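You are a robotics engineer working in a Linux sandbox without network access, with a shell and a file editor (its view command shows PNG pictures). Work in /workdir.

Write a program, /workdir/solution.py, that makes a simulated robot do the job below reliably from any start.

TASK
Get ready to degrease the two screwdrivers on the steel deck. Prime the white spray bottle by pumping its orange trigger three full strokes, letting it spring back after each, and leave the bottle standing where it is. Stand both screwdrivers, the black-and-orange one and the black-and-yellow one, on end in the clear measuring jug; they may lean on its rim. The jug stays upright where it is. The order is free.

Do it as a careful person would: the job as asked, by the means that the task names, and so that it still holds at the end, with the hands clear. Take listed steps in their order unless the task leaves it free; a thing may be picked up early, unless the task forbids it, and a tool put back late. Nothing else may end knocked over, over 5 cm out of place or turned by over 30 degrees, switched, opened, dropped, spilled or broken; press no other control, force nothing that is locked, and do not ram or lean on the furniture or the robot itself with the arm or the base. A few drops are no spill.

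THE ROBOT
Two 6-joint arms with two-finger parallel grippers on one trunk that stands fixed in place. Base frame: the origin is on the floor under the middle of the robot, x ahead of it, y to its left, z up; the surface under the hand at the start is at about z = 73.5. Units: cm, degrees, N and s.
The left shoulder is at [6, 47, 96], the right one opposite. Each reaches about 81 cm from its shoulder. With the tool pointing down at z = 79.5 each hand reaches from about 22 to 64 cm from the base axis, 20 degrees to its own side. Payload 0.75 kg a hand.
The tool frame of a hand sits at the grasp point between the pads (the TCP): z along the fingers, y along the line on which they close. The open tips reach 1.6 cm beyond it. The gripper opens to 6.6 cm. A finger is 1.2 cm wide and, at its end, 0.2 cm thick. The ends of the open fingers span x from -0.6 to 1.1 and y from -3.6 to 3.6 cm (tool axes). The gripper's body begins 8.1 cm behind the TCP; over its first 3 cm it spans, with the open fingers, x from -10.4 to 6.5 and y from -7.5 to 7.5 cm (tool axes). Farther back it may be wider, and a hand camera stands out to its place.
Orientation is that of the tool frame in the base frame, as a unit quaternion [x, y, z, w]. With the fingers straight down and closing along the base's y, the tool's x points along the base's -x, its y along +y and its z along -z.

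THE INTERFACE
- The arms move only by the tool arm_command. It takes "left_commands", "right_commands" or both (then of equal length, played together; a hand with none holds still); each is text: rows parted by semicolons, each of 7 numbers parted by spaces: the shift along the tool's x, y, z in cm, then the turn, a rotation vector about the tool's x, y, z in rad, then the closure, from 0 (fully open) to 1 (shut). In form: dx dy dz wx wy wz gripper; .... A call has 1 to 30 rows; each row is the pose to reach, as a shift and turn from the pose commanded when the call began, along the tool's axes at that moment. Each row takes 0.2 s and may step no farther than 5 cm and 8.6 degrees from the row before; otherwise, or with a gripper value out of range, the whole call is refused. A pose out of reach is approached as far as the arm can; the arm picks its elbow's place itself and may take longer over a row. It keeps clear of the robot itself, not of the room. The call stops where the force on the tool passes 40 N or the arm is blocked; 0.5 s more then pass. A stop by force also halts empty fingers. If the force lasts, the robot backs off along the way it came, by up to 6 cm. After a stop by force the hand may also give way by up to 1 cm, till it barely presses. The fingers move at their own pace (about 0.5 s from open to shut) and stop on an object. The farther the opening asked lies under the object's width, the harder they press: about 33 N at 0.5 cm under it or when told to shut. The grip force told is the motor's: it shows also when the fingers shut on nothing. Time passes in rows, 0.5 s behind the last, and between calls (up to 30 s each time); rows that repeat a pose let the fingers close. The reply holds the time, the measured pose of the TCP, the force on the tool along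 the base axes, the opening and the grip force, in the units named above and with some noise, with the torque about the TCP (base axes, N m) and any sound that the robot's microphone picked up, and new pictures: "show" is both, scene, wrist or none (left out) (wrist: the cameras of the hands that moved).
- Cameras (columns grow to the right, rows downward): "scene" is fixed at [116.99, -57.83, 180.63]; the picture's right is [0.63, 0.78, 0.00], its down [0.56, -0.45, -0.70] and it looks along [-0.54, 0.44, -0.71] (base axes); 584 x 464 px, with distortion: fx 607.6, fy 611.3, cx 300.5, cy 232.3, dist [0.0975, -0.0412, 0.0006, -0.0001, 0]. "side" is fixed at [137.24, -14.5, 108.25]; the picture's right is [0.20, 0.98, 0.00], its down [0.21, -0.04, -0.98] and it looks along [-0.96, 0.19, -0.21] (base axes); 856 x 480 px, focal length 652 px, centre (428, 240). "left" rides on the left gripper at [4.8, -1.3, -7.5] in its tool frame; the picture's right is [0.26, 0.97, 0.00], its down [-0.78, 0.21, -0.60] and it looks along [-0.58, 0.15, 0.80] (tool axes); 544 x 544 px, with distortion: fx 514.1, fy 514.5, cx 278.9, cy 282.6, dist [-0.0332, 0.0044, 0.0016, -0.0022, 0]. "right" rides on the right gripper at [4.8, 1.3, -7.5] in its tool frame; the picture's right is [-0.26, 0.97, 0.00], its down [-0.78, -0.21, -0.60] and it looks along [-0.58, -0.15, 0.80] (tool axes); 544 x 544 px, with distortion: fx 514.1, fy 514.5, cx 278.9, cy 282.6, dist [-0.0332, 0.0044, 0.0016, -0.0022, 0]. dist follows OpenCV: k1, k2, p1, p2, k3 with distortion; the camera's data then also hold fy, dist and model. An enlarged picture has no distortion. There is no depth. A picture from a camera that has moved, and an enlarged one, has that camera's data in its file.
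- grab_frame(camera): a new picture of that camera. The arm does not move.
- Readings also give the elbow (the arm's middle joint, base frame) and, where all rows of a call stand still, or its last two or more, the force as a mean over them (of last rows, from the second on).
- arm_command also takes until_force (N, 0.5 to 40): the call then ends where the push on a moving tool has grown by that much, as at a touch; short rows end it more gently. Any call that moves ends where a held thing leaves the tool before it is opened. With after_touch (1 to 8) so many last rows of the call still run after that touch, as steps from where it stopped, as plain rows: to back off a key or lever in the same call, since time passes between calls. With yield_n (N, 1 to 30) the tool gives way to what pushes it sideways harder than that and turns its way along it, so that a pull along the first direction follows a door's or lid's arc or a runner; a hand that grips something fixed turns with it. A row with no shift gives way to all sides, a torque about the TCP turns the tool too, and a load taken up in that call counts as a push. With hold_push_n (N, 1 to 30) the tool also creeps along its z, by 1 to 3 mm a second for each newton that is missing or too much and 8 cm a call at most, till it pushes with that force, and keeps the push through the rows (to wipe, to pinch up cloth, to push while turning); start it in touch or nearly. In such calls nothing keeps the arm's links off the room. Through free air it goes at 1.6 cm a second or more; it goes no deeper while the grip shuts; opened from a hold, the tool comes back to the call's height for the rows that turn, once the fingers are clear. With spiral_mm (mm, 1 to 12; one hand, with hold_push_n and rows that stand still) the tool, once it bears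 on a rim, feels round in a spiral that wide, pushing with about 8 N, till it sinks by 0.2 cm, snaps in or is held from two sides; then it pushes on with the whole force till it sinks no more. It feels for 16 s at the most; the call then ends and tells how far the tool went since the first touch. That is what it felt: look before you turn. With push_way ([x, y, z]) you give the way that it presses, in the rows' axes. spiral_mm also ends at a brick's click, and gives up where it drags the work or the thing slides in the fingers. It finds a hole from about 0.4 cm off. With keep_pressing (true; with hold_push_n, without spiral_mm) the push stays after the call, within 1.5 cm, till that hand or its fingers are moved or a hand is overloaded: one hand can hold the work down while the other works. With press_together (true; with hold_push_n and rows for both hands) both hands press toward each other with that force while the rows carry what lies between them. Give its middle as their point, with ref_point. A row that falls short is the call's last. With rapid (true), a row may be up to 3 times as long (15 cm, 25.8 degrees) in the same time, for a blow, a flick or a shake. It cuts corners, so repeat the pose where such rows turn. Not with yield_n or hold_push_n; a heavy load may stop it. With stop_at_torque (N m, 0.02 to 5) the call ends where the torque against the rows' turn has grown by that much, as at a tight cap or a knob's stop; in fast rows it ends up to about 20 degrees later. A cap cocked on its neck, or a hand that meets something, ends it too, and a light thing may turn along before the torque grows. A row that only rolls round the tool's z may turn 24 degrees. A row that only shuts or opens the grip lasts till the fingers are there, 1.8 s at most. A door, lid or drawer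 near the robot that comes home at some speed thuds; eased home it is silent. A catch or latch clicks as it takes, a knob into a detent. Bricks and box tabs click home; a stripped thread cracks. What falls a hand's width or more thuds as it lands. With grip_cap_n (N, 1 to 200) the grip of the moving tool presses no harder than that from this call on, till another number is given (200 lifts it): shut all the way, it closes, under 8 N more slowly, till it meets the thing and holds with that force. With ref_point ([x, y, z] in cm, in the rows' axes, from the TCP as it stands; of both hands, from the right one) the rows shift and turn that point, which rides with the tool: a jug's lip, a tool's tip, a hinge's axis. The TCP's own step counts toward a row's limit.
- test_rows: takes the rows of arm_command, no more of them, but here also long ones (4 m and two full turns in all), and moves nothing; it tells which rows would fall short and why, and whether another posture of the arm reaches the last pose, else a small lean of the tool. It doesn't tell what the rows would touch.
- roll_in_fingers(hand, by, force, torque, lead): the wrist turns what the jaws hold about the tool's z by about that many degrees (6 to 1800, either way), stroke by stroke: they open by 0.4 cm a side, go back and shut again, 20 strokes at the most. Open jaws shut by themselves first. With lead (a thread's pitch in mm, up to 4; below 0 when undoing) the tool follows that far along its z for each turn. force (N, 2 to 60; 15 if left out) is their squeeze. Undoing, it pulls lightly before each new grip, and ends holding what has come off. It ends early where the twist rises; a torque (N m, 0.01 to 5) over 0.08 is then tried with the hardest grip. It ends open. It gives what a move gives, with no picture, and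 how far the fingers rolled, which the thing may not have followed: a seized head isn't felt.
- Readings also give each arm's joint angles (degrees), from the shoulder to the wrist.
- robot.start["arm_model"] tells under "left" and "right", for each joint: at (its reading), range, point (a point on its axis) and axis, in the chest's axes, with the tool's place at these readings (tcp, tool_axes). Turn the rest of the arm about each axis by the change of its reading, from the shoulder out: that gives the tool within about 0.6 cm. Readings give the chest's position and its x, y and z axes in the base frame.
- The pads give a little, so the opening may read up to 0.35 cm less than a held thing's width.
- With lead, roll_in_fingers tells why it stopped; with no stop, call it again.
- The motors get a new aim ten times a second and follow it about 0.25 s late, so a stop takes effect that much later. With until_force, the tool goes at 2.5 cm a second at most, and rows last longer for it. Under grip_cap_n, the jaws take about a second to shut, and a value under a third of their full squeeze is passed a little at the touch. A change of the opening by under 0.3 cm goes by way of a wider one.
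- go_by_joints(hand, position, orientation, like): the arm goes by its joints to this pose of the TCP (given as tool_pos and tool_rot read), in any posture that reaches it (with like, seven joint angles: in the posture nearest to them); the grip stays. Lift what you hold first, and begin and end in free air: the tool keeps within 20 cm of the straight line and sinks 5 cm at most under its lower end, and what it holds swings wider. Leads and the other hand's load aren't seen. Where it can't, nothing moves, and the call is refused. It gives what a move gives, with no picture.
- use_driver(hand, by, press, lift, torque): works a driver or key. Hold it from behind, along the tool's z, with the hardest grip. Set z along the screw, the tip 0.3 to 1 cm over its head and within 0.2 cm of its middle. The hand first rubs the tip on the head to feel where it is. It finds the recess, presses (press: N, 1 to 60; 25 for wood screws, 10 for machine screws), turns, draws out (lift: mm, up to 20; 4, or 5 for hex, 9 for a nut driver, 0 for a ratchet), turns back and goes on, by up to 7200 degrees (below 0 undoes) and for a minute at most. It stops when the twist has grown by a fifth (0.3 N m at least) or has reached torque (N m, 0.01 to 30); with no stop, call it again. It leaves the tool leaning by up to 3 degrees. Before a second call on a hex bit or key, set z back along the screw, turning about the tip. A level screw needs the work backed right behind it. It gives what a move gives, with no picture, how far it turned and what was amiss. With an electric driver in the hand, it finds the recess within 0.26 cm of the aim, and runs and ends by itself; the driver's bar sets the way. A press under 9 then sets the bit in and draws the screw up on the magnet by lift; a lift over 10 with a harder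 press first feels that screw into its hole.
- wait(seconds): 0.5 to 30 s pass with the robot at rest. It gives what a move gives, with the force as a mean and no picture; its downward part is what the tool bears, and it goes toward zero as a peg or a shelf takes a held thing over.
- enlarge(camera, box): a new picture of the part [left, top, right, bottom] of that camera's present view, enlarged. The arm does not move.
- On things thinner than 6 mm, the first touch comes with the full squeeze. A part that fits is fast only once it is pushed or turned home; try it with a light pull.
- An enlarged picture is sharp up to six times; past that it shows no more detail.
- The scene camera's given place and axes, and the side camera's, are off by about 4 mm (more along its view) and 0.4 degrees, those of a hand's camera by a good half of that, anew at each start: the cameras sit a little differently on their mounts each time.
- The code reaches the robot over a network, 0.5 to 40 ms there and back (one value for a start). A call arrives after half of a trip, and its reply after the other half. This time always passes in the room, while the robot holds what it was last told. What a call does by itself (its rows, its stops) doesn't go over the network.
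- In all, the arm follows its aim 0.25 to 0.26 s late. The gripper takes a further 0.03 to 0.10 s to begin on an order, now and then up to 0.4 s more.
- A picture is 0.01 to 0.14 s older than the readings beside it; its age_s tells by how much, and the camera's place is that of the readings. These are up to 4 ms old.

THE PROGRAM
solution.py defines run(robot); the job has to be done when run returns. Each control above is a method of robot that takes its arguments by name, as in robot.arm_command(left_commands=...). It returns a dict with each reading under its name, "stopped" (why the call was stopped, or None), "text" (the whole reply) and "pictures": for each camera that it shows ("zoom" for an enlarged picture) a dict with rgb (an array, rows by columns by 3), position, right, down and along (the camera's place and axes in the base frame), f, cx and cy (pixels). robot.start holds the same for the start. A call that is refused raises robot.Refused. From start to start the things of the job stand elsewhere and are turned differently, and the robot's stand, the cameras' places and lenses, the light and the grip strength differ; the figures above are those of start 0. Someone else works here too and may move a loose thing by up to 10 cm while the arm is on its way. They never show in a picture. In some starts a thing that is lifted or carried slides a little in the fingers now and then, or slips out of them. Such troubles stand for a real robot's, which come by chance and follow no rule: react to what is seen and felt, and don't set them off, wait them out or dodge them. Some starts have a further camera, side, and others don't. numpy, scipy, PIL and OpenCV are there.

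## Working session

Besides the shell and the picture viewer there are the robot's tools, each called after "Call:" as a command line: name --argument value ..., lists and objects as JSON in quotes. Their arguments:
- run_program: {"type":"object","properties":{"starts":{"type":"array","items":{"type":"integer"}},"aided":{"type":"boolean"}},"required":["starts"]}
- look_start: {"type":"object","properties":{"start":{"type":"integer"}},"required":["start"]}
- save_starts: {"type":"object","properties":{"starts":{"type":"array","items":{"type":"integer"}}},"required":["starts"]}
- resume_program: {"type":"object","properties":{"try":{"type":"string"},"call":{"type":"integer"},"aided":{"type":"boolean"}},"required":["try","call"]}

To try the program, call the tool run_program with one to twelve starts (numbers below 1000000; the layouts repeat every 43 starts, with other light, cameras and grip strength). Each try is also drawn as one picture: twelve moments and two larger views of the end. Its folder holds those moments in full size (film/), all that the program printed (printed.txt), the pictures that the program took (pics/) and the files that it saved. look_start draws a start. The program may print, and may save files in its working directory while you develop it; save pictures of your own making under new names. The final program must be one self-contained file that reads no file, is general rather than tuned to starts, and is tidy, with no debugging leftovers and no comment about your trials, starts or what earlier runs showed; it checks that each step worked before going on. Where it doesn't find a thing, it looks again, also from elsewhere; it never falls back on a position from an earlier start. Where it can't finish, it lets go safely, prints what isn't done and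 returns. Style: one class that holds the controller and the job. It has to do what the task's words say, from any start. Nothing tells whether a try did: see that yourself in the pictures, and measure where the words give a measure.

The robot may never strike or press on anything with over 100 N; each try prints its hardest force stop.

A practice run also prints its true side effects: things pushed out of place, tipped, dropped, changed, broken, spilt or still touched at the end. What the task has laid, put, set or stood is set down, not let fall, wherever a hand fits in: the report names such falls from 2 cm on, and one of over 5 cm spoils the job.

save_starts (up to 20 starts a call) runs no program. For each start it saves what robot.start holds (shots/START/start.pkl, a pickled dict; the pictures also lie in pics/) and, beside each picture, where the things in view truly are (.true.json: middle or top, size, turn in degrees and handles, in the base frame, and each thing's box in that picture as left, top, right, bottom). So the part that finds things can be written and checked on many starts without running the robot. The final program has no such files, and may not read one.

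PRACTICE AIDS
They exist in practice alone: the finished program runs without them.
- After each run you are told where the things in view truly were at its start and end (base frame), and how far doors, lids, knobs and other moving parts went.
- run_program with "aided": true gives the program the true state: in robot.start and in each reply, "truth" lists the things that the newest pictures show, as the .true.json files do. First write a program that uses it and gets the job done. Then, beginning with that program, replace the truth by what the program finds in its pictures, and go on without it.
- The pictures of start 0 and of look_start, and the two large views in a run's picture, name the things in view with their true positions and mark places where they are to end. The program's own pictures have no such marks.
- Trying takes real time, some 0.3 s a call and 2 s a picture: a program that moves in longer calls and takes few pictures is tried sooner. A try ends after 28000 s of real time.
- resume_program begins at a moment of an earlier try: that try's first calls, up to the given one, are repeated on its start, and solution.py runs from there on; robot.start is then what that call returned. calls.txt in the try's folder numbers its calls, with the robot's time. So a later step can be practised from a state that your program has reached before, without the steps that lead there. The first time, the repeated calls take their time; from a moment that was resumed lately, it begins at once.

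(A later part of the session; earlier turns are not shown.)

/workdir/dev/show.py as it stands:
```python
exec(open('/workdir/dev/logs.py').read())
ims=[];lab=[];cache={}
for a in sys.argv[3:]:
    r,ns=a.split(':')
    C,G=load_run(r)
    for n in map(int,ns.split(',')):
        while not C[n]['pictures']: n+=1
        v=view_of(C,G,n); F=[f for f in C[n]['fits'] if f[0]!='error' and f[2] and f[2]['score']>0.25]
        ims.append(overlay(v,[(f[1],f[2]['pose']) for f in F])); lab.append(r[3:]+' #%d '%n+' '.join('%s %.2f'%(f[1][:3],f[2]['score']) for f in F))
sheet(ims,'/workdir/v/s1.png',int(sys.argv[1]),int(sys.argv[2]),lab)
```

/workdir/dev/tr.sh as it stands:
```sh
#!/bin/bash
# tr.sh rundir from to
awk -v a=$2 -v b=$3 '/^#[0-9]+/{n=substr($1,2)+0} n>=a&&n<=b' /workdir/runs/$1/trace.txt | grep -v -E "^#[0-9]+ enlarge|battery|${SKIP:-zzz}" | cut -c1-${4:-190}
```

Call:
run_program --starts '[19,24,17,9,0,2,16,26,27,28,29,30]' --aided true

```text
start 19: the program ran to its end; ended at 299 s after 247 calls; force stops 0; side effects: none; picture: runs/015_start19/film.png
truly, at the start (base frame, cm): spray bottle trigger middle [51.5, 7.1, 96.0], turned to -0.0 degrees (shut 0.0, open 20.0); cross screwdriver middle [56.5, -25.3, 75.0], turned -161.0 degrees; flat screwdriver middle [32.3, -13.3, 75.0], turned -96.0 degrees; measuring jug middle [49.2, -7.2, 80.7], turned -100.0 degrees; tape measure middle [41.5, -37.5, 76.8], turned 90.0 degrees; spray bottle middle [51.5, 10.8, 87.0], turned 90.0 degrees
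truly, at the end (base frame, cm): spray bottle trigger middle [51.0, 6.4, 96.0], turned to -0.0 degrees (shut 0.0, open 20.0); cross screwdriver middle [51.0, -6.5, 82.7], turned -141.0 degrees; jug top [49.4, -5.8, 73.9], turned -100.0 degrees; flat screwdriver middle [46.0, -5.6, 84.0], turned -20.0 degrees; tape measure middle [41.5, -37.5, 76.8], turned 90.0 degrees
truly, parts that move: spray bottle trigger turns from 0 (shut) to 20 (open) degrees: -0 at the start, -0 to 20 on the way, -0 at the end
#60 pick orange right m 28.9 way 1 tilt -15 roll 0 g -1.6 o 6.6
#81 STOP stopped in row 11 (right hand): the held thing left the tool; the commanded pose is now the measured one
Trouble: the right arm was stopped: stopped in row 11 (right hand): the held thing left the tool; the commanded pose is now the measured one.
  (at #81 in stand)
Trouble: the orange screwdriver is not in the fingers.
  (at #81 in check_grip)
#90 pick orange right m -16.7 way -1 tilt -29 roll 0 g -1.5 o 5.4
#134 pick orange right m 35.1 way -1 tilt 15 roll 0 g -2.0 o 6.6
#194 pick yellow left m 32.9 way -1 tilt 27 roll 0 g -2.2 o 6.6
Done.

start 24: the program ran to its end; ended at 181 s after 248 calls; force stops 0; side effects: none; picture: runs/015_start24/film.png
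truly, at the start (base frame, cm): spray bottle trigger middle [51.5, 17.1, 96.0], turned to -0.0 degrees (shut 0.0, open 20.0); cross screwdriver middle [51.3, -29.2, 75.0], turned -117.0 degrees; flat screwdriver middle [42.3, 9.5, 75.0], turned -171.0 degrees; camera light switch middle [37.6, 81.6, 102.0], turned to 25.0 degrees (shut -25.0, open 25.0); measuring jug middle [44.1, -5.2, 80.7], turned -156.0 degrees; tape measure middle [41.5, -36.6, 76.8], turned 90.0 degrees
truly, at the end (base frame, cm): spray bottle trigger middle [51.5, 17.1, 96.0], turned to -0.0 degrees (shut 0.0, open 20.0); cross screwdriver middle [44.8, -6.3, 82.7], turned 136.0 degrees; flat screwdriver middle [42.3, 9.5, 75.0], turned -171.0 degrees; camera light switch middle [37.6, 81.6, 102.0], turned to 25.0 degrees (shut -25.0, open 25.0); tape measure middle [41.5, -36.6, 76.8], turned 90.0 degrees
truly, parts that move: spray bottle trigger turns from 0 (shut) to 20 (open) degrees: -0 at the start, -0 to -0 on the way, -0 at the end; camera light switch turns from -25 (shut) to 25 (open) degrees: 25 at the start, 25 to 25 on the way, 25 at the end
nds no free way.
  (at #37 in prime)
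#43 pick orange right m 32.6 way -1 tilt 0 roll 0 g -1.8 o 6.6
Trouble: the orange screwdriver was lost from sight.
  (at #52 in stand)
#60 pick orange right m 32.8 way -1 tilt 0 roll 10 g -1.8 o 6.6
Trouble: the orange screwdriver is not where it was.
  (at #67 in stand)
#74 pick orange right m 30.0 way -1 tilt -15 roll 0 g -1.6 o 6.6
#132 pick yellow left m 22.8 way -1 tilt -15 roll 0 g -0.4 o 6.6
Trouble: the left arm finds no free way.
  (at #132 in stand)
#137 pick yellow left m 22.8 way -1 tilt -15 roll 0 g -0.4 o 6.6
Trouble: the left arm finds no free way.
  (at #137 in stand)
#142 pick yellow left m 22.8 way -1 tilt -15 roll 0 g -0.4 o 6.6
Trouble: the left arm finds no free way.
  (at #142 in stand)
#147 pick yellow left m 22.8 way -1 tilt -15 roll 0 g -0.4 o 6.6
Trouble: the left arm finds no free way.
  (at #147 in stand)
Trouble: the left arm finds no free way.
  (at #159 in prime)
Trouble: the left arm finds no free way.
  (at #164 in prime)
Trouble: the left arm finds no free way.
  (at #169 in prime)
Trouble: the left arm finds no free way.
  (at #174 in prime)
#179 pick yellow left m 22.8 way -1 tilt -15 roll 0 g -0.4 o 6.6
Trouble: the left arm finds no free way.
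  (at #179 in stand)
#184 pick yellow left m 22.8 way -1 tilt -15 roll 0 g -0.4 o 6.6
Trouble: the left arm finds no free way.
  (at #184 in stand)
#189 pick yellow left m 22.8 way -1 tilt -15 roll 0 g -0.4 o 6.6
Trouble: the left arm finds no free way.
  (at #189 in stand)
#194 pick yellow left m 22.8 way -1 tilt -15 roll 0 g -0.4 o 6.6
Trouble: the left arm finds no free way.
  (at #194 in stand)
Trouble: the left arm finds no free way.
  (at #206 in prime)
Trouble: the left arm finds no free way.
  (at #211 in prime)
Trouble: the left arm finds no free way.
  (at #216 in prime)
Trouble: the left arm finds no free way.
  (at #221 in prime)
#226 pick yellow left m 22.8 way -1 tilt -15 roll 0 g -0.4 o 6.6
Trouble: the left arm finds no free way.
  (at #226 in stand)
#231 pick yellow left m 22.8 way -1 tilt -15 roll 0 g -0.4 o 6.6
Trouble: the left arm finds no free way.
  (at #231 in stand)
#236 pick yellow left m 22.8 way -1 tilt -15 roll 0 g -0.4 o 6.6
Trouble: the left arm finds no free way.
  (at #236 in stand)
#241 pick yellow left m 22.8 way -1 tilt -15 roll 0 g -0.4 o 6.6
Trouble: the left arm finds no free way.
  (at #241 in stand)
Not done: the bottle has had 0 of its 3 strokes; the yellow screwdriver is not seen standing in the jug.

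start 17: the program ran to its end; ended at 206 s after 192 calls; force stops 0; side effects: none; picture: runs/015_start17/film.png
truly, at the start (base frame, cm): spray bottle trigger middle [56.5, 7.1, 96.0], turned to -0.0 degrees (shut 0.0, open 20.0); cross screwdriver middle [66.0, -30.6, 75.0], turned -87.0 degrees; flat screwdriver middle [45.0, -19.9, 75.0], turned 167.0 degrees; spray bottle middle [56.5, 10.7, 87.0], turned 90.0 degrees; tape measure middle [51.2, -42.0, 76.8], turned 90.0 degrees; measuring jug middle [64.2, -9.5, 80.7], turned 90.0 degrees
truly, at the end (base frame, cm): spray bottle trigger middle [54.0, 7.0, 96.0], turned to -0.0 degrees (shut 0.0, open 20.0); cross screwdriver middle [63.5, -11.0, 82.9], turned -62.0 degrees; flat screwdriver middle [63.9, -14.2, 84.0], turned 75.0 degrees; tape measure middle [51.2, -42.0, 76.8], turned 90.0 degrees
truly, parts that move: spray bottle trigger turns from 0 (shut) to 20 (open) degrees: -0 at the start, -0 to 20 on the way, -0 at the end
Trouble: the bottle was lost from sight.
  (at #46 in prime)
#54 pick orange right m 27.0 way -1 tilt -15 roll 9 g -1.6 o 6.6
Trouble: the orange screwdriver was lost from sight.
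  (at #64 in stand)
#72 pick orange right m 27.0 way -1 tilt -15 roll 9 g -1.6 o 6.6
Trouble: the orange screwdriver is not where it was.
  (at #80 in stand)
#87 pick orange right m 26.1 way -1 tilt -15 roll 17 g -2.5 o 4.6
#143 pick yellow right m 31.7 way -1 tilt 0 roll 0 g -1.8 o 6.6
Done.

start 9: the program ran to its end; ended at 232 s after 192 calls; force stops 0; side effects: none; picture: runs/015_start9/film.png
truly, at the start (base frame, cm): spray bottle trigger middle [51.5, 17.1, 96.0], turned to -0.0 degrees (shut 0.0, open 20.0); cross screwdriver middle [57.1, -27.6, 75.0], turned 1.0 degrees; flat screwdriver middle [36.9, 9.7, 75.0], turned 171.0 degrees; measuring jug middle [59.5, 2.8, 80.7], turned -86.0 degrees; tape measure middle [41.5, -38.6, 76.8], turned 90.0 degrees; spray bottle middle [51.5, 20.7, 87.0], turned 90.0 degrees
truly, at the end (base frame, cm): spray bottle trigger middle [51.9, 16.4, 96.0], turned to -0.0 degrees (shut 0.0, open 20.0); cross screwdriver middle [59.7, 4.0, 82.9], turned 137.0 degrees; flat screwdriver middle [56.6, 5.6, 84.2], turned -58.0 degrees; tape measure middle [41.5, -38.6, 76.8], turned 90.0 degrees; spray bottle middle [51.7, 20.0, 87.0], turned 93.0 degrees
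truly, parts that move: spray bottle trigger turns from 0 (shut) to 20 (open) degrees: -0 at the start, -0 to 20 on the way, -0 at the end
#16 searched ['bottle', 'jug', 'orange', 'yellow', 'tape m'] missing set()
#67 pick orange right m 34.2 way -1 tilt 15 roll 0 g -2.0 o 6.6
#123 pick yellow left m 29.3 way -1 tilt 0 roll 0 g -1.8 o 6.6
Trouble: the way to the yellow screwdriver is no longer free.
  (at #131 in stand)
#138 pick yellow left m 28.8 way -1 tilt -15 roll 0 g -1.6 o 6.6
Done.

start 0: the program ran to its end; ended at 181 s after 160 calls; force stops 0; side effects: none; picture: runs/015_start0/film.png
truly, at the start (base frame, cm): spray bottle trigger middle [51.5, 12.1, 96.0], turned to -0.0 degrees (shut 0.0, open 20.0); cross screwdriver middle [51.0, -35.5, 75.0], turned -170.0 degrees; flat screwdriver middle [40.9, -13.1, 75.0], turned 97.0 degrees; measuring jug middle [55.4, -5.5, 80.7], turned -16.0 degrees; tape measure middle [41.5, -49.3, 76.8], turned 90.0 degrees
truly, at the end (base frame, cm): spray bottle trigger middle [51.9, 11.8, 96.0], turned to -0.0 degrees (shut 0.0, open 20.0); cross screwdriver middle [52.5, -3.4, 83.5], turned -86.0 degrees; flat screwdriver middle [54.9, -7.3, 84.2], turned 109.0 degrees; tape measure middle [41.5, -49.3, 76.8], turned 90.0 degrees
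truly, parts that move: spray bottle trigger turns from 0 (shut) to 20 (open) degrees: -0 at the start, -0 to 20 on the way, -0 at the end
#52 pick orange right m 32.1 way 1 tilt 0 roll 0 g -1.8 o 6.6
#109 pick yellow right m 33.7 way -1 tilt 15 roll 0 g -2.0 o 6.6
Done.

start 2: the program ran to its end; ended at 409 s after 348 calls; force stops 0; side effects: none; picture: runs/015_start2/film.png
truly, at the start (base frame, cm): spray bottle trigger middle [51.5, 12.1, 96.0], turned to -0.0 degrees (shut 0.0, open 20.0); cross screwdriver middle [45.6, -28.7, 75.0], turned 155.0 degrees; flat screwdriver middle [38.3, -10.6, 75.0], turned -91.0 degrees; camera light switch middle [37.6, 76.6, 102.0], turned to 25.0 degrees (shut -25.0, open 25.0); tape measure middle [41.5, -42.9, 76.8], turned 90.0 degrees; measuring jug middle [52.6, -9.1, 80.7], turned -174.0 degrees; block battery middle [79.7, -38.3, 74.4], turned 90.0 degrees; block battery middle [79.8, -41.1, 74.4], turned 90.0 degrees; block battery middle [79.8, -43.9, 74.4], turned 90.0 degrees; block battery middle [79.7, -46.7, 74.4], turned 90.0 degrees; block battery middle [82.0, -31.4, 74.4], turned 84.0 degrees; block battery middle [82.3, -28.6, 74.4], turned 85.0 degrees; block battery middle [82.5, -25.8, 74.4], turned 84.0 degrees; block battery middle [82.9, -23.0, 74.4], turned 84.0 degrees
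truly, at the end (base frame, cm): spray bottle trigger middle [51.5, 12.1, 96.0], turned to -0.0 degrees (shut 0.0, open 20.0); cross screwdriver middle [55.4, -8.6, 83.0], turned -92.0 degrees; flat screwdriver middle [51.5, -10.4, 84.3], turned 21.0 degrees; camera light switch middle [37.6, 76.6, 102.0], turned to 25.0 degrees (shut -25.0, open 25.0); tape measure middle [41.5, -42.9, 76.8], turned 90.0 degrees
truly, parts that move: spray bottle trigger turns from 0 (shut) to 20 (open) degrees: -0 at the start, -0 to -0 on the way, -0 at the end; camera light switch turns from -25 (shut) to 25 (open) degrees: 25 at the start, 25 to 25 on the way, 25 at the end
#14 searched ['bottle', 'jug', 'orange', 'yellow', 'tape m'] missing set()
Trouble: the bottle is not where it was.
  (at #29 in prime)
Trouble: the bottle is not where it was.
  (at #44 in prime)
Trouble: the bottle is not where it was.
  (at #59 in prime)
Trouble: the bottle is not where it was.
  (at #74 in prime)
#81 pick orange right m 34.6 way -1 tilt 15 roll 0 g -2.0 o 6.6
Trouble: the orange screwdriver was lost from sight.
  (at #90 in stand)
#98 pick orange right m 35.1 way -1 tilt 15 roll 0 g -2.0 o 6.6
#152 pick yellow left m 34.1 way -1 tilt 27 roll 0 g -2.2 o 6.6
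Trouble: the yellow screwdriver is not where it was.
  (at #159 in stand)
#171 searched ['yellow', 'jug'] missing set()
#171 pick yellow right m 33.7 way -1 tilt 0 roll 10 g -1.8 o 6.6
#184 STOP stopped in row 14 (right hand): the held thing left the tool; the commanded pose is now the measured one
Trouble: the right arm was stopped: stopped in row 14 (right hand): the held thing left the tool; the commanded pose is now the measured one.
  (at #184 in stand)
Trouble: the yellow screwdriver is not in the fingers.
  (at #184 in check_grip)
#192 pick yellow right m 34.7 way -1 tilt 0 roll 0 g -1.8 o 6.6
Trouble: the bottle is not where it was.
  (at #256 in prime)
Trouble: the bottle is not where it was.
  (at #267 in prime)
Trouble: the bottle is not where it was.
  (at #278 in prime)
Trouble: the bottle is not where it was.
  (at #289 in prime)
Trouble: the bottle is not where it was.
  (at #307 in prime)
Trouble: the bottle is not where it was.
  (at #318 in prime)
Trouble: the bottle is not where it was.
  (at #329 in prime)
Trouble: the bottle is not where it was.
  (at #340 in prime)
Not done: the bottle has had 0 of its 3 strokes.

start 16: the program ran to its end; ended at 241 s after 209 calls; force stops 0; side effects: none; picture: runs/015_start16/film.png
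truly, at the start (base frame, cm): spray bottle trigger middle [51.5, 7.1, 96.0], turned to -0.0 degrees (shut 0.0, open 20.0); cross screwdriver middle [54.2, -46.5, 75.0], turned -43.0 degrees; flat screwdriver middle [31.6, -24.3, 75.0], turned -86.0 degrees; tape measure middle [41.5, -51.7, 76.8], turned 90.0 degrees; measuring jug middle [55.8, -17.3, 80.7], turned 119.0 degrees
truly, at the end (base frame, cm): spray bottle trigger middle [51.2, 6.3, 96.0], turned to -0.0 degrees (shut 0.0, open 20.0); cross screwdriver middle [55.4, -17.8, 83.0], turned -109.0 degrees; flat screwdriver middle [54.7, -20.7, 83.9], turned 44.0 degrees; tape measure middle [41.5, -51.7, 76.8], turned 90.0 degrees
truly, parts that move: spray bottle trigger turns from 0 (shut) to 20 (open) degrees: -0 at the start, -0 to 20 on the way, -0 at the end
#14 searched ['bottle', 'jug', 'orange', 'yellow', 'tape m'] missing set()
#64 pick orange right m 35.1 way -1 tilt 15 roll 0 g -2.0 o 6.6
#77 STOP stopped in row 8 (right hand): the held thing left the tool; the commanded pose is now the measured one
Trouble: the right arm was stopped: stopped in row 8 (right hand): the held thing left the tool; the commanded pose is now the measured one.
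  (at #77 in stand)
Trouble: the orange screwdriver is not in the fingers.
  (at #77 in check_grip)
#86 pick orange right m 35.1 way -1 tilt 15 roll 0 g -2.0 o 6.6
#141 pick yellow right m 33.0 way -1 tilt 15 roll 0 g -2.0 o 6.6
Trouble: the yellow screwdriver was lost from sight.
  (at #150 in stand)
#157 pick yellow right m 33.0 way -1 tilt 15 roll 0 g -2.0 o 6.6
Done.

start 26: the program ran to its end; ended at 192 s after 170 calls; force stops 0; side effects: none; picture: runs/015_start26/film.png
truly, at the start (base frame, cm): spray bottle trigger middle [51.5, 12.1, 96.0], turned to -0.0 degrees (shut 0.0, open 20.0); cross screwdriver middle [52.7, -19.6, 75.0], turned -19.0 degrees; flat screwdriver middle [35.7, 10.0, 75.0], turned 110.0 degrees; camera light switch middle [37.6, 76.6, 102.0], turned to 25.0 degrees (shut -25.0, open 25.0); tape measure middle [38.1, -37.0, 76.8], turned 90.0 degrees; measuring jug middle [59.1, -1.1, 80.7], turned 80.0 degrees; spray bottle middle [51.5, 15.7, 87.0], turned 90.0 degrees
truly, at the end (base frame, cm): spray bottle trigger middle [50.8, 11.1, 96.0], turned to -0.0 degrees (shut 0.0, open 20.0); cross screwdriver middle [57.8, -3.6, 82.6], turned 0.0 degrees; flat screwdriver middle [60.8, -4.3, 84.1], turned 147.0 degrees; tape measure middle [38.1, -37.0, 76.8], turned 90.0 degrees
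truly, parts that move: spray bottle trigger turns from 0 (shut) to 20 (open) degrees: -0 at the start, -0 to 20 on the way, -0 at the end; camera light switch turns from -25 (shut) to 25 (open) degrees: 25 at the start, 25 to 25 on the way, 25 at the end
#58 pick orange right m 34.6 way -1 tilt 27 roll 0 g -2.2 o 6.6
#115 pick yellow right m 31.2 way -1 tilt 15 roll 0 g -2.0 o 6.6
Done.

start 27: the program ran to its end; ended at 192 s after 165 calls; force stops 0; side effects: none; picture: runs/015_start27/film.png
truly, at the start (base frame, cm): spray bottle trigger middle [56.5, 7.1, 96.0], turned to -0.0 degrees (shut 0.0, open 20.0); cross screwdriver middle [53.6, -39.3, 75.0], turned -125.0 degrees; jug top [55.7, -7.0, 73.9], turned -27.0 degrees; flat screwdriver middle [40.2, -11.6, 75.0], turned -78.0 degrees; tape measure middle [41.2, -42.0, 76.8], turned 90.0 degrees; measuring jug middle [57.0, -7.7, 80.7], turned -27.0 degrees; spray bottle middle [56.5, 10.7, 87.0], turned 90.0 degrees
truly, at the end (base frame, cm): spray bottle trigger middle [56.2, 6.5, 96.0], turned to -0.0 degrees (shut 0.0, open 20.0); cross screwdriver middle [53.5, -5.8, 83.4], turned -78.0 degrees; jug top [55.7, -7.0, 73.9], turned -26.0 degrees; flat screwdriver middle [53.2, -9.0, 84.2], turned 4.0 degrees; tape measure middle [41.2, -42.0, 76.8], turned 90.0 degrees
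truly, parts that move: spray bottle trigger turns from 0 (shut) to 20 (open) degrees: -0 at the start, -0 to 20 on the way, -0 at the end
#59 pick orange right m 33.4 way -1 tilt 0 roll 0 g -1.8 o 6.6
#115 pick yellow right m 32.9 way -1 tilt 0 roll 0 g -1.8 o 6.6
Done.

start 28: the program ran to its end; ended at 232 s after 192 calls; force stops 0; side effects: none; picture: runs/015_start28/film.png
truly, at the start (base frame, cm): spray bottle trigger middle [51.5, 17.1, 96.0], turned to -0.0 degrees (shut 0.0, open 20.0); cross screwdriver middle [46.1, -35.1, 75.0], turned -163.0 degrees; jug top [52.6, -18.1, 73.9], turned 5.0 degrees; flat screwdriver middle [41.9, 0.5, 75.0], turned -14.0 degrees; measuring jug middle [54.1, -18.0, 80.7], turned 5.0 degrees; tape measure middle [41.5, -44.9, 76.8], turned 90.0 degrees
truly, at the end (base frame, cm): spray bottle trigger middle [52.1, 17.1, 96.0], turned to -0.0 degrees (shut 0.0, open 20.0); cross screwdriver middle [52.5, -20.4, 83.8], turned 114.0 degrees; jug top [52.6, -18.1, 73.9], turned 5.0 degrees; flat screwdriver middle [50.9, -16.0, 83.7], turned -38.0 degrees; tape measure middle [41.5, -44.9, 76.8], turned 90.0 degrees; spray bottle middle [51.7, 20.8, 87.0], turned 96.0 degrees
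truly, parts that move: spray bottle trigger turns from 0 (shut) to 20 (open) degrees: -0 at the start, -0 to 20 on the way, -0 at the end
#58 pick orange right m 31.5 way -1 tilt 0 roll -10 g -1.8 o 6.6
#71 STOP stopped in row 9 (right hand): the held thing left the tool; the commanded pose is now the measured one
Trouble: the right arm was stopped: stopped in row 9 (right hand): the held thing left the tool; the commanded pose is now the measured one.
  (at #71 in stand)
Trouble: the orange screwdriver is not in the fingers.
  (at #71 in check_grip)
#80 pick orange right m 31.3 way -1 tilt 0 roll -10 g -1.8 o 6.6
#135 pick yellow right m 32.9 way -1 tilt 15 roll 0 g -2.0 o 6.6
Done.

start 29: the program ran to its end; ended at 197 s after 173 calls; force stops 0; side effects: none; picture: runs/015_start29/film.png
truly, at the start (base frame, cm): spray bottle trigger middle [51.5, 7.1, 96.0], turned to -0.0 degrees (shut 0.0, open 20.0); cross screwdriver middle [49.4, -36.2, 75.0], turned 57.0 degrees; jug top [47.3, -11.4, 73.9], turned -95.0 degrees; flat screwdriver middle [34.7, -8.7, 75.0], turned 79.0 degrees; camera light switch middle [37.6, 71.6, 102.0], turned to 25.0 degrees (shut -25.0, open 25.0); tape measure middle [36.4, -42.0, 76.8], turned 90.0 degrees; measuring jug middle [47.2, -12.9, 80.7], turned -95.0 degrees; block battery middle [79.7, -43.3, 74.4], turned 90.0 degrees; block battery middle [79.8, -46.1, 74.4], turned 90.0 degrees; block battery middle [82.0, -36.4, 74.4], turned 84.0 degrees; block battery middle [82.3, -33.6, 74.4], turned 85.0 degrees; block battery middle [79.8, -48.9, 74.4], turned 90.0 degrees; block battery middle [82.5, -30.8, 74.4], turned 84.0 degrees; block battery middle [79.7, -51.7, 74.4], turned 90.0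 degrees; block battery middle [82.9, -28.0, 74.4], turned 84.0 degrees
truly, at the end (base frame, cm): spray bottle trigger middle [50.7, 6.1, 96.0], turned to -0.0 degrees (shut 0.0, open 20.0); cross screwdriver middle [45.9, -13.2, 83.5], turned 84.0 degrees; jug top [47.3, -11.4, 73.9], turned -95.0 degrees; flat screwdriver middle [47.1, -8.3, 84.1], turned -74.0 degrees; tape measure middle [36.4, -42.0, 76.8], turned 90.0 degrees
truly, parts that move: spray bottle trigger turns from 0 (shut) to 20 (open) degrees: -0 at the start, -0 to 20 on the way, -0 at the end; camera light switch turns from -25 (shut) to 25 (open) degrees: 25 at the start, 25 to 25 on the way, 25 at the end
#12 searched ['bottle', 'jug', 'orange', 'yellow', 'tape m'] missing set()
#61 pick orange right m 33.0 way -1 tilt 0 roll 10 g -1.8 o 6.6
#117 pick yellow right m 33.1 way -1 tilt 15 roll 0 g -2.0 o 6.6
Done.

start 30: the program ran to its end; ended at 583 s after 407 calls; force stops 0; side effects: none; picture: runs/015_start30/film.png
truly, at the start (base frame, cm): spray bottle trigger middle [51.5, 12.1, 96.0], turned to -0.0 degrees (shut 0.0, open 20.0); cross screwdriver middle [42.1, -22.5, 75.0], turned -169.0 degrees; flat screwdriver middle [34.0, -2.2, 75.0], turned 96.0 degrees; measuring jug middle [50.7, -7.8, 80.7], turned 98.0 degrees; tape measure middle [41.5, -33.9, 76.8], turned 90.0 degrees; spray bottle middle [51.5, 15.7, 87.0], turned 90.0 degrees
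truly, at the end (base frame, cm): spray bottle trigger middle [51.5, 12.1, 96.0], turned to -0.0 degrees (shut 0.0, open 20.0); cross screwdriver middle [48.8, -8.4, 83.7], turned -60.0 degrees; jug top [51.4, -9.0, 73.9], turned 101.0 degrees; flat screwdriver middle [49.3, -11.2, 84.2], turned 58.0 degrees; camera light switch middle [37.6, 76.6, 102.0], turned to 25.0 degrees (shut -25.0, open 25.0); tape measure middle [41.5, -33.9, 76.8], turned 90.0 degrees; spray bottle middle [51.5, 15.7, 87.0], turned 90.0 degrees
truly, parts that move: spray bottle trigger turns from 0 (shut) to 20 (open) degrees: -0 at the start, -0 to -0 on the way, -0 at the end; camera light switch turns from -25 (shut) to 25 (open) degrees: 25 at the start, 25 to 25 on the way, 25 at the end
#14 searched ['bottle', 'jug', 'orange', 'yellow', 'tape m'] missing set()
Trouble: the bottle is not where it was.
  (at #29 in prime)
#53 searched ['bottle'] missing set()
Trouble: the bottle is not where it was.
  (at #61 in prime)
#85 searched ['bottle'] missing set()
Trouble: the bottle is not where it was.
  (at #93 in prime)
#117 searched ['bottle'] missing set()
Trouble: the bottle is not where it was.
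  (at #125 in prime)
#132 pick orange right m 28.8 way -1 tilt -15 roll 0 g -1.6 o 6.6
#187 pick yellow right m 28.9 way -1 tilt 40 roll -7 g -2.7 o 6.6
#200 slid [-0.5 -0.1 -0.8] [-0. 27. -4.]
#207 slid [ 0.4  0.  -0.6] [ 0. 18. -2.]
Trouble: the bottle is not where it was.
  (at #255 in prime)
#277 searched ['bottle'] missing set()
Trouble: the bottle is not where it was.
  (at #283 in prime)
#307 searched ['bottle'] missing {'bottle'}
Trouble: the bottle was not found.
  (at #307 in prime)
Trouble: the bottle is not where it was.
  (at #318 in prime)
Trouble: the bottle is not where it was.
  (at #336 in prime)
#358 searched ['bottle'] missing set()
Trouble: the bottle is not where it was.
  (at #364 in prime)
#388 searched ['bottle'] missing {'bottle'}
Trouble: the bottle was not found.
  (at #388 in prime)
Trouble: the bottle is not where it was.
  (at #399 in prime)
Not done: the bottle has had 0 of its 3 strokes.
```

```bash
cd /workdir; dev/tr.sh 015_start2 0 45 200 | cut -c1-190 | head -70; echo ======; dev/tr.sh 015_start30 0 62 200 | cut -c1-190 | head -80; python3 dev/show.py 3 500 015_start2:29,44 015_start30:29,61
```

```text
STEP draw_back []
#1 t4 l 14 [ 26.89  44.91 105.74] miss [-0.11 -0.09 -0.26] o 6.59 0.1 F [6.1, 1.1, -2.0]
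#2 t7 r 14 [ 26.94 -45.04 105.89] miss [-0.06 -0.04 -0.11] o 6.61 0.1 F [11.5, 2.6, 4.6]
STEP search []
#3 grab_frame scene
      truth spray bottle trigger [51.5, 12.1, 96.0] [[51.5, 11.4, 95.5]] -0.0
      truth cross screwdriver [45.6, -28.7, 75.0] 155.0 0 [73.5, 76.6] [[50.7, -31.1, 75.0]]
      truth flat screwdriver [38.3, -10.6, 75.0] -91.0 0 [73.5, 76.6] [[38.4, -4.6, 75.0]]
      truth tape measure [41.5, -42.9, 76.8] 90.0 1 [73.5, 80.2]
      truth camera light switch [37.6, 76.6, 102.0] [[37.0, 76.6, 102.3]] 25.0
      truth spray bottle [51.5, 15.7, 87.0] 90.0 0 [73.5, 100.5]
    sight bottle score 0.85 shown 1.00 [51.16 15.28 73.5 ] yaw 91 [-0.4   0.05  0.12] 
    sight bottle score 0.88 shown 1.00 [51.24 15.24 73.5 ] yaw 91 [-0.48  0.11  0.13] 
    sight jug score 0.88 shown 1.00 [53.71 -9.51 73.5 ] yaw 0 [ 0.21 -0.01  0.  ] 
    sight jug score 0.87 shown 1.00 [53.82 -9.49 73.5 ] yaw 0 [ 0.11 -0.32  0.  ] 
    sight orange screwdriver score 0.86 shown 1.00 [ 50.37 -31.52  75.02] yaw 154 [0.58 0.09 0.03] 
    sight orange screwdriver score 0.87 shown 1.00 [ 50.43 -31.49  75.02] yaw 154 [-0.05 -0.64 -0.03] 
    sight yellow screwdriver score 0.52 shown 1.00 [38.06 -4.97 75.02] yaw -91 [-0.19  0.72  0.12] 
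    sight tape measure score 0.92 shown 1.00 [ 41.21 -43.22  73.5 ] yaw 87 [0.41 0.18 0.21] 
    sight tape measure score 0.84 shown 1.00 [ 41.3  -43.19  73.5 ] yaw 94 [-0.51  0.14  0.08] 
#9 t10 r 4 [ 26.92 -44.94 105.98] miss [-0.08  0.06 -0.02] o 6.61 0.1 F [2.3, 1.2, -5.7]
#10 grab_frame right
    sight orange screwdriver score 0.74 shown 0.50 [ 51.42 -34.58  75.05] yaw 153 [-0.82  0.64 -0.16] 
    sight tape measure score 0.90 shown 1.00 [ 41.9  -45.44  73.22] yaw 85 [-0.73  0.64  0.18] 
#11 t13 r 10 [ 26.82 -24.1  106.33] miss [-0.18 -0.1   0.33] o 6.61 0.2 F [-8.3, -10.8, -6.6]
#12 grab_frame right
      truth measuring jug [52.6, -9.1, 80.7] -174.0 0 [73.5, 88.0] [[44.6, -9.9, 81.5]]
    sight jug score 0.78 shown 0.73 [ 56.1  -12.33  73.84] yaw 0 [-1.52  0.79  0.  ] 
    sight orange screwdriver score 0.84 shown 1.00 [ 51.29 -34.04  75.49] yaw 150 [-1.53  0.58 -0.06] 
    sight yellow screwdriver score 0.67 shown 0.50 [40.42 -6.36 74.92] yaw -94 [0.04 0.46 0.04] 
    sight tape measure score 0.60 shown 0.57 [ 39.83 -45.29  73.2 ] yaw 114 [0.39 0.19 0.03] 
#13 t16 r 8 [ 26.72  -7.82 106.38] miss [-0.28  0.18  0.38] o 6.61 0.0 F [-8.3, -19.0, -10.6]
#14 grab_frame right
    sight bottle score 0.52 shown 0.05 [52.69 10.67 73.79] yaw -150 [-0.62  0.91 -0.01] 
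    sight jug score 0.84 shown 1.00 [ 54.63 -11.88  74.49] yaw 0 [-1.94  0.7   0.  ] 
    sight yellow screwdriver score 0.86 shown 1.00 [39.52 -6.04 75.78] yaw -97 [-0.33  0.58 -0.01] 
#14 searched ['bottle', 'jug', 'orange', 'yellow', 'tape m'] missing set()
STEP prime []
#15 grab_frame scene
    sight bottle score 0.83 shown 1.00 [51.17 15.29 73.5 ] yaw 91 [-0.36  0.07  0.12] 
    sight bottle score 0.87 shown 1.00 [51.24 15.23 73.5 ] yaw 91 [-0.48  0.1   0.13] 
    sight jug score 0.85 shown 1.00 [53.72 -9.52 73.5 ] yaw 0 [ 0.22 -0.02  0.  ] 
    sight jug score 0.87 shown 1.00 [53.81 -9.5  73.5 ] yaw 0 [ 0.09 -0.31  0.  ] 
    sight orange screwdriver score 0.88 shown 1.00 [ 50.37 -31.52  75.02] yaw 154 [ 0.37 -0.1   0.02] 
    sight orange screwdriver score 0.87 shown 1.00 [ 50.42 -31.48  75.02] yaw 154 [ 0.55 -0.18  0.02] 
    sight yellow screwdriver score 0.50 shown 1.00 [38.05 -4.98 75.02] yaw -91 [ 0.49  0.56 -0.01] 
    sight tape measure score 0.89 shown 1.00 [ 41.22 -43.23  73.5 ] yaw 87 [0.42 0.17 0.21] 
    sight tape measure score 0.79 shown 1.00 [ 41.11 -43.22  73.5 ] yaw 90 [-0.01 -0.59  0.26] 
#21 t22 r 16 [ 26.89 -46.95 105.89] miss [-0.11  0.05 -0.11] o 6.61 0.0 F [10.3, 1.7, 9.1]
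#22 t29 l 29 [ 37.26  13.75 101.16] miss [-0.    0.19 -0.14] o 6.59 0.1 F [1.9, -1.0, 5.7]
#23 grab_frame scene
    sight bottle score 0.84 shown 1.00 [51.17 15.28 73.5 ] yaw 90 [-0.36  0.06  0.12] 
    sight bottle score 0.88 shown 1.00 [51.24 15.24 73.5 ] yaw 91 [-0.48  0.11  0.13] 
    sight jug score 0.88 shown 1.00 [53.7 -9.5 73.5] yaw 0 [ 0.2 -0.   0. ] 
    sight jug score 0.87 shown 1.00 [53.82 -9.5  73.5 ] yaw 0 [ 0.12 -0.33  0.  ] 
    sight orange screwdriver score 0.88 shown 1.00 [ 50.39 -31.53  75.02] yaw 154 [0.59 0.08 0.03] 
    sight orange screwdriver score 0.87 shown 1.00 [ 50.43 -31.48  75.02] yaw 154 [ 0.54 -0.17  0.02] 
    sight yellow screwdriver score 0.51 shown 1.00 [38.06 -4.97 75.02] yaw -91 [-0.38  0.81  0.12] 
    sight tape measure score 0.88 shown 1.00 [ 41.22 -43.24  73.5 ] yaw 87 [0.42 0.16 0.2 ] 
    sight tape measure score 0.81 shown 1.00 [ 41.27 -43.19  73.5 ] yaw 94 [ 0.15 -0.2   0.14] 
#29 grab_frame left
    sight bottle score 0.84 shown 1.00 [50.   19.83 71.45] yaw 97 [ 5.47  0.44 -0.24] 
Trouble: the bottle is not where it was.
  (at #29 in prime)
STEP recover ['left']
#30 t38 l 29 [ 26.98  46.88 105.99] miss [-0.02 -0.12 -0.01] o 6.59 0.0 F [4.8, -1.6, -4.7]
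STEP recover ['right']
STEP prime []
#31 grab_frame scene
    sight bottle score 0.86 shown 1.00 [51.15 15.3  73.5 ] yaw 91 [-0.38  0.1   0.11] 
======
STEP draw_back []
#1 t4 l 13 [ 26.91  45.05 105.62] miss [-0.09  0.05 -0.38] o 6.62 0.2 F [10.0, 0.5, 0.3]
#2 t8 r 17 [ 26.88 -45.12 105.87] miss [-0.12 -0.12 -0.13] o 6.61 0.1 F [10.0, 2.6, 2.9]
STEP search []
#3 grab_frame scene
      truth spray bottle trigger [51.5, 12.1, 96.0] [[51.5, 11.4, 95.5]] -0.0
      truth cross screwdriver [42.1, -22.5, 75.0] -169.0 0 [73.5, 76.6] [[47.7, -21.4, 75.0]]
      truth flat screwdriver [34.0, -2.2, 75.0] 96.0 0 [73.5, 76.6] [[34.6, -8.2, 75.0]]
      truth camera light switch [37.6, 76.6, 102.0] [[37.0, 76.6, 102.3]] 25.0
      truth tape measure [41.5, -33.9, 76.8] 90.0 1 [73.5, 80.2]
      truth spray bottle [51.5, 15.7, 87.0] 90.0 0 [73.5, 100.5]
    sight bottle score 0.90 shown 1.00 [51.25 15.9  73.5 ] yaw 91 [ 0.75 -1.1   0.01] 
    sight bottle score 0.87 shown 1.00 [51.32 15.88 73.5 ] yaw 90 [-0.32 -0.05  0.15] 
    sight jug score 0.81 shown 1.00 [50.67 -9.36 73.5 ] yaw 0 [-0.08 -0.11  0.  ] 
    sight jug score 0.73 shown 1.00 [50.73 -9.24 73.5 ] yaw 0 [ 0.57 -0.19  0.  ] 
    sight orange screwdriver score 0.89 shown 1.00 [ 47.41 -21.61  75.02] yaw -169 [0.44 0.92 0.08] 
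    sight orange screwdriver score 0.92 shown 1.00 [ 47.48 -21.58  75.02] yaw -169 [0.6  1.06 0.08] 
    sight yellow screwdriver score 0.53 shown 1.00 [34.17 -8.45 75.02] yaw 92 [ 1.44 -0.47 -0.02] 
    sight yellow screwdriver score 0.61 shown 1.00 [34.17 -8.47 75.02] yaw 95 [ 1.39 -0.29  0.03] 
    sight tape measure score 0.89 shown 1.00 [ 41.14 -34.14  73.5 ] yaw 91 [-0.36 -0.19  0.01] 
    sight tape measure score 0.85 shown 1.00 [ 41.1  -34.14  73.5 ] yaw 90 [0.41 0.09 0.25] 
#9 t11 r 4 [ 26.93 -45.02 106.02] miss [-0.07 -0.02  0.02] o 6.61 0.0 F [3.6, 1.8, -0.5]
#10 grab_frame right
    sight tape measure score 0.48 shown 0.21 [ 41.55 -34.03  73.75] yaw 159 [ 0.21  0.69 -0.11] 
#11 t15 r 10 [ 26.91 -24.13 106.44] miss [-0.09 -0.13  0.44] o 6.61 0.1 F [-5.9, -9.2, -5.4]
#12 grab_frame right
      truth measuring jug [50.7, -7.8, 80.7] 98.0 0 [73.5, 88.0] [[49.6, 0.2, 81.5]]
    sight orange screwdriver score 0.88 shown 1.00 [ 47.65 -21.    74.98] yaw -171 [-0.06  0.14  0.03] 
    sight yellow screwdriver score 0.41 shown 0.50 [33.31 -6.78 75.22] yaw -65 [ 0.07  0.06 -0.05] 
    sight tape measure score 0.85 shown 1.00 [ 41.28 -33.51  73.21] yaw 88 [-0.69 -0.33 -0.2 ] 
#13 t18 r 8 [ 26.89  -7.99 106.51] miss [-0.11  0.01  0.51] o 6.61 0.0 F [-7.5, -13.9, -8.6]
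#14 grab_frame right
    sight jug score 0.86 shown 1.00 [50.05 -8.78 73.82] yaw -0 [-0.85 -0.58  0.  ] 
    sight orange screwdriver score 0.83 shown 0.93 [ 46.91 -20.86  75.02] yaw -171 [ 0.83 -0.34 -0.06] 
    sight yellow screwdriver score 0.86 shown 1.00 [34.24 -7.64 75.04] yaw 95 [ 0.15 -0.75 -0.05] 
#14 searched ['bottle', 'jug', 'orange', 'yellow', 'tape m'] missing set()
STEP prime []
#15 grab_frame scene
    sight bottle score 0.89 shown 1.00 [51.28 15.89 73.5 ] yaw 90 [-0.36  0.08  0.15] 
    sight bottle score 0.90 shown 1.00 [51.32 15.87 73.5 ] yaw 90 [-0.33 -0.04  0.14] 
    sight jug score 0.81 shown 1.00 [50.67 -9.36 73.5 ] yaw 0 [ 0.05 -0.23  0.  ] 
    sight jug score 0.72 shown 1.00 [50.74 -9.24 73.5 ] yaw -0 [ 0.56 -0.13 -0.  ] 
    sight orange screwdriver score 0.90 shown 1.00 [ 47.4  -21.61  75.02] yaw -169 [0.43 0.92 0.08] 
    sight orange screwdriver score 0.92 shown 1.00 [ 47.47 -21.58  75.02] yaw -169 [0.36 1.06 0.08] 
    sight yellow screwdriver score 0.55 shown 1.00 [34.16 -8.45 75.02] yaw 92 [ 1.19 -0.48 -0.07] 
    sight yellow screwdriver score 0.63 shown 1.00 [34.17 -8.47 75.02] yaw 95 [ 1.29 -0.3  -0.02] 
    sight tape measure score 0.92 shown 1.00 [ 41.13 -34.14  73.5 ] yaw 89 [0.33 0.16 0.24] 
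    sight tape measure score 0.85 shown 1.00 [ 41.1  -34.14  73.5 ] yaw 90 [0.42 0.1  0.25] 
#21 t25 r 16 [ 26.86 -47.1  105.74] miss [-0.14 -0.1  -0.26] o 6.61 0.2 F [6.2, 2.0, 0.8]
#22 t31 l 28 [ 37.26  14.66 101.12] miss [-0.06  0.28 -0.18] o 6.62 0.0 F [-0.1, 0.8, 5.2]
#23 grab_frame scene
    sight bottle score 0.88 shown 1.00 [51.29 15.88 73.5 ] yaw 90 [-0.34  0.02  0.15] 
    sight bottle score 0.89 shown 1.00 [51.32 15.86 73.5 ] yaw 90 [-0.32 -0.01  0.13] 
    sight jug score 0.83 shown 1.00 [50.67 -9.36 73.5 ] yaw 0 [-0.08 -0.11  0.  ] 
    sight jug score 0.73 shown 1.00 [50.73 -9.23 73.5 ] yaw -0 [ 0.56 -0.13 -0.  ] 
    sight orange screwdriver score 0.87 shown 1.00 [ 47.41 -21.62  75.02] yaw -169 [0.44 0.91 0.08] 
    sight orange screwdriver score 0.93 shown 1.00 [ 47.48 -21.58  75.02] yaw -169 [0.59 1.06 0.08] 
    sight yellow screwdriver score 0.53 shown 1.00 [34.15 -8.45 75.02] yaw 92 [ 1.42 -0.47 -0.02] 
    sight tape measure score 0.91 shown 1.00 [ 41.12 -34.14  73.5 ] yaw 89 [0.32 0.16 0.24] 
    sight tape measure score 0.85 shown 1.00 [ 41.1  -34.15  73.5 ] yaw 90 [0.43 0.09 0.26] 
#29 grab_frame left
    sight bottle score 0.57 shown 0.68 [72.2  -9.22 73.84] yaw -25 [-0.44 -0.24  0.03] 
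Trouble: the bottle is not where it was.
  (at #29 in prime)
STEP recover ['left']
#30 t40 l 29 [ 27.04  46.91 105.96] miss [ 0.04 -0.09 -0.04] o 6.62 0.2 F [2.7, -1.2, -7.7]
STEP recover ['right']
STEP prime []
#31 grab_frame scene
    sight bottle score 0.88 shown 1.00 [51.29 15.89 73.5 ] yaw 90 [-0.37  0.07  0.15] 
    sight bottle score 0.90 shown 1.00 [51.32 15.87 73.5 ] yaw 90 [-0.27 -0.05  0.12] 
    sight jug score 0.82 shown 1.00 [50.67 -9.36 73.5 ] yaw 0 [-0.08 -0.11  0.  ] 
    sight jug score 0.71 shown 1.00 [50.73 -9.24 73.5 ] yaw -0 [ 0.4  -0.05 -0.  ] 
    sight orange screwdriver score 0.88 shown 1.00 [ 47.41 -21.62  75.02] yaw -169 [0.44 0.91 0.08] 
    sight orange screwdriver score 0.92 shown 1.00 [ 47.48 -21.58  75.02] yaw -169 [0.6  1.06 0.08] 
    sight yellow screwdriver score 0.54 shown 1.00 [34.15 -8.43 75.02] yaw 92 [ 1.42 -0.45 -0.02] 
    sight yellow screwdriver score 0.61 shown 1.00 [34.17 -8.47 75.02] yaw 95 [ 1.24 -0.27 -0.  ] 
    sight tape measure score 0.92 shown 1.00 [ 41.12 -34.14  73.5 ] yaw 89 [0.32 0.16 0.24] 
    sight tape measure score 0.86 shown 1.00 [ 41.1  -34.15  73.5 ] yaw 90 [0.43 0.09 0.26] 
#37 t44 r 4 [ 26.83 -45.08 106.14] miss [-0.17 -0.08  0.14] o 6.61 0.0 F [-5.6, -2.2, -6.7]
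```

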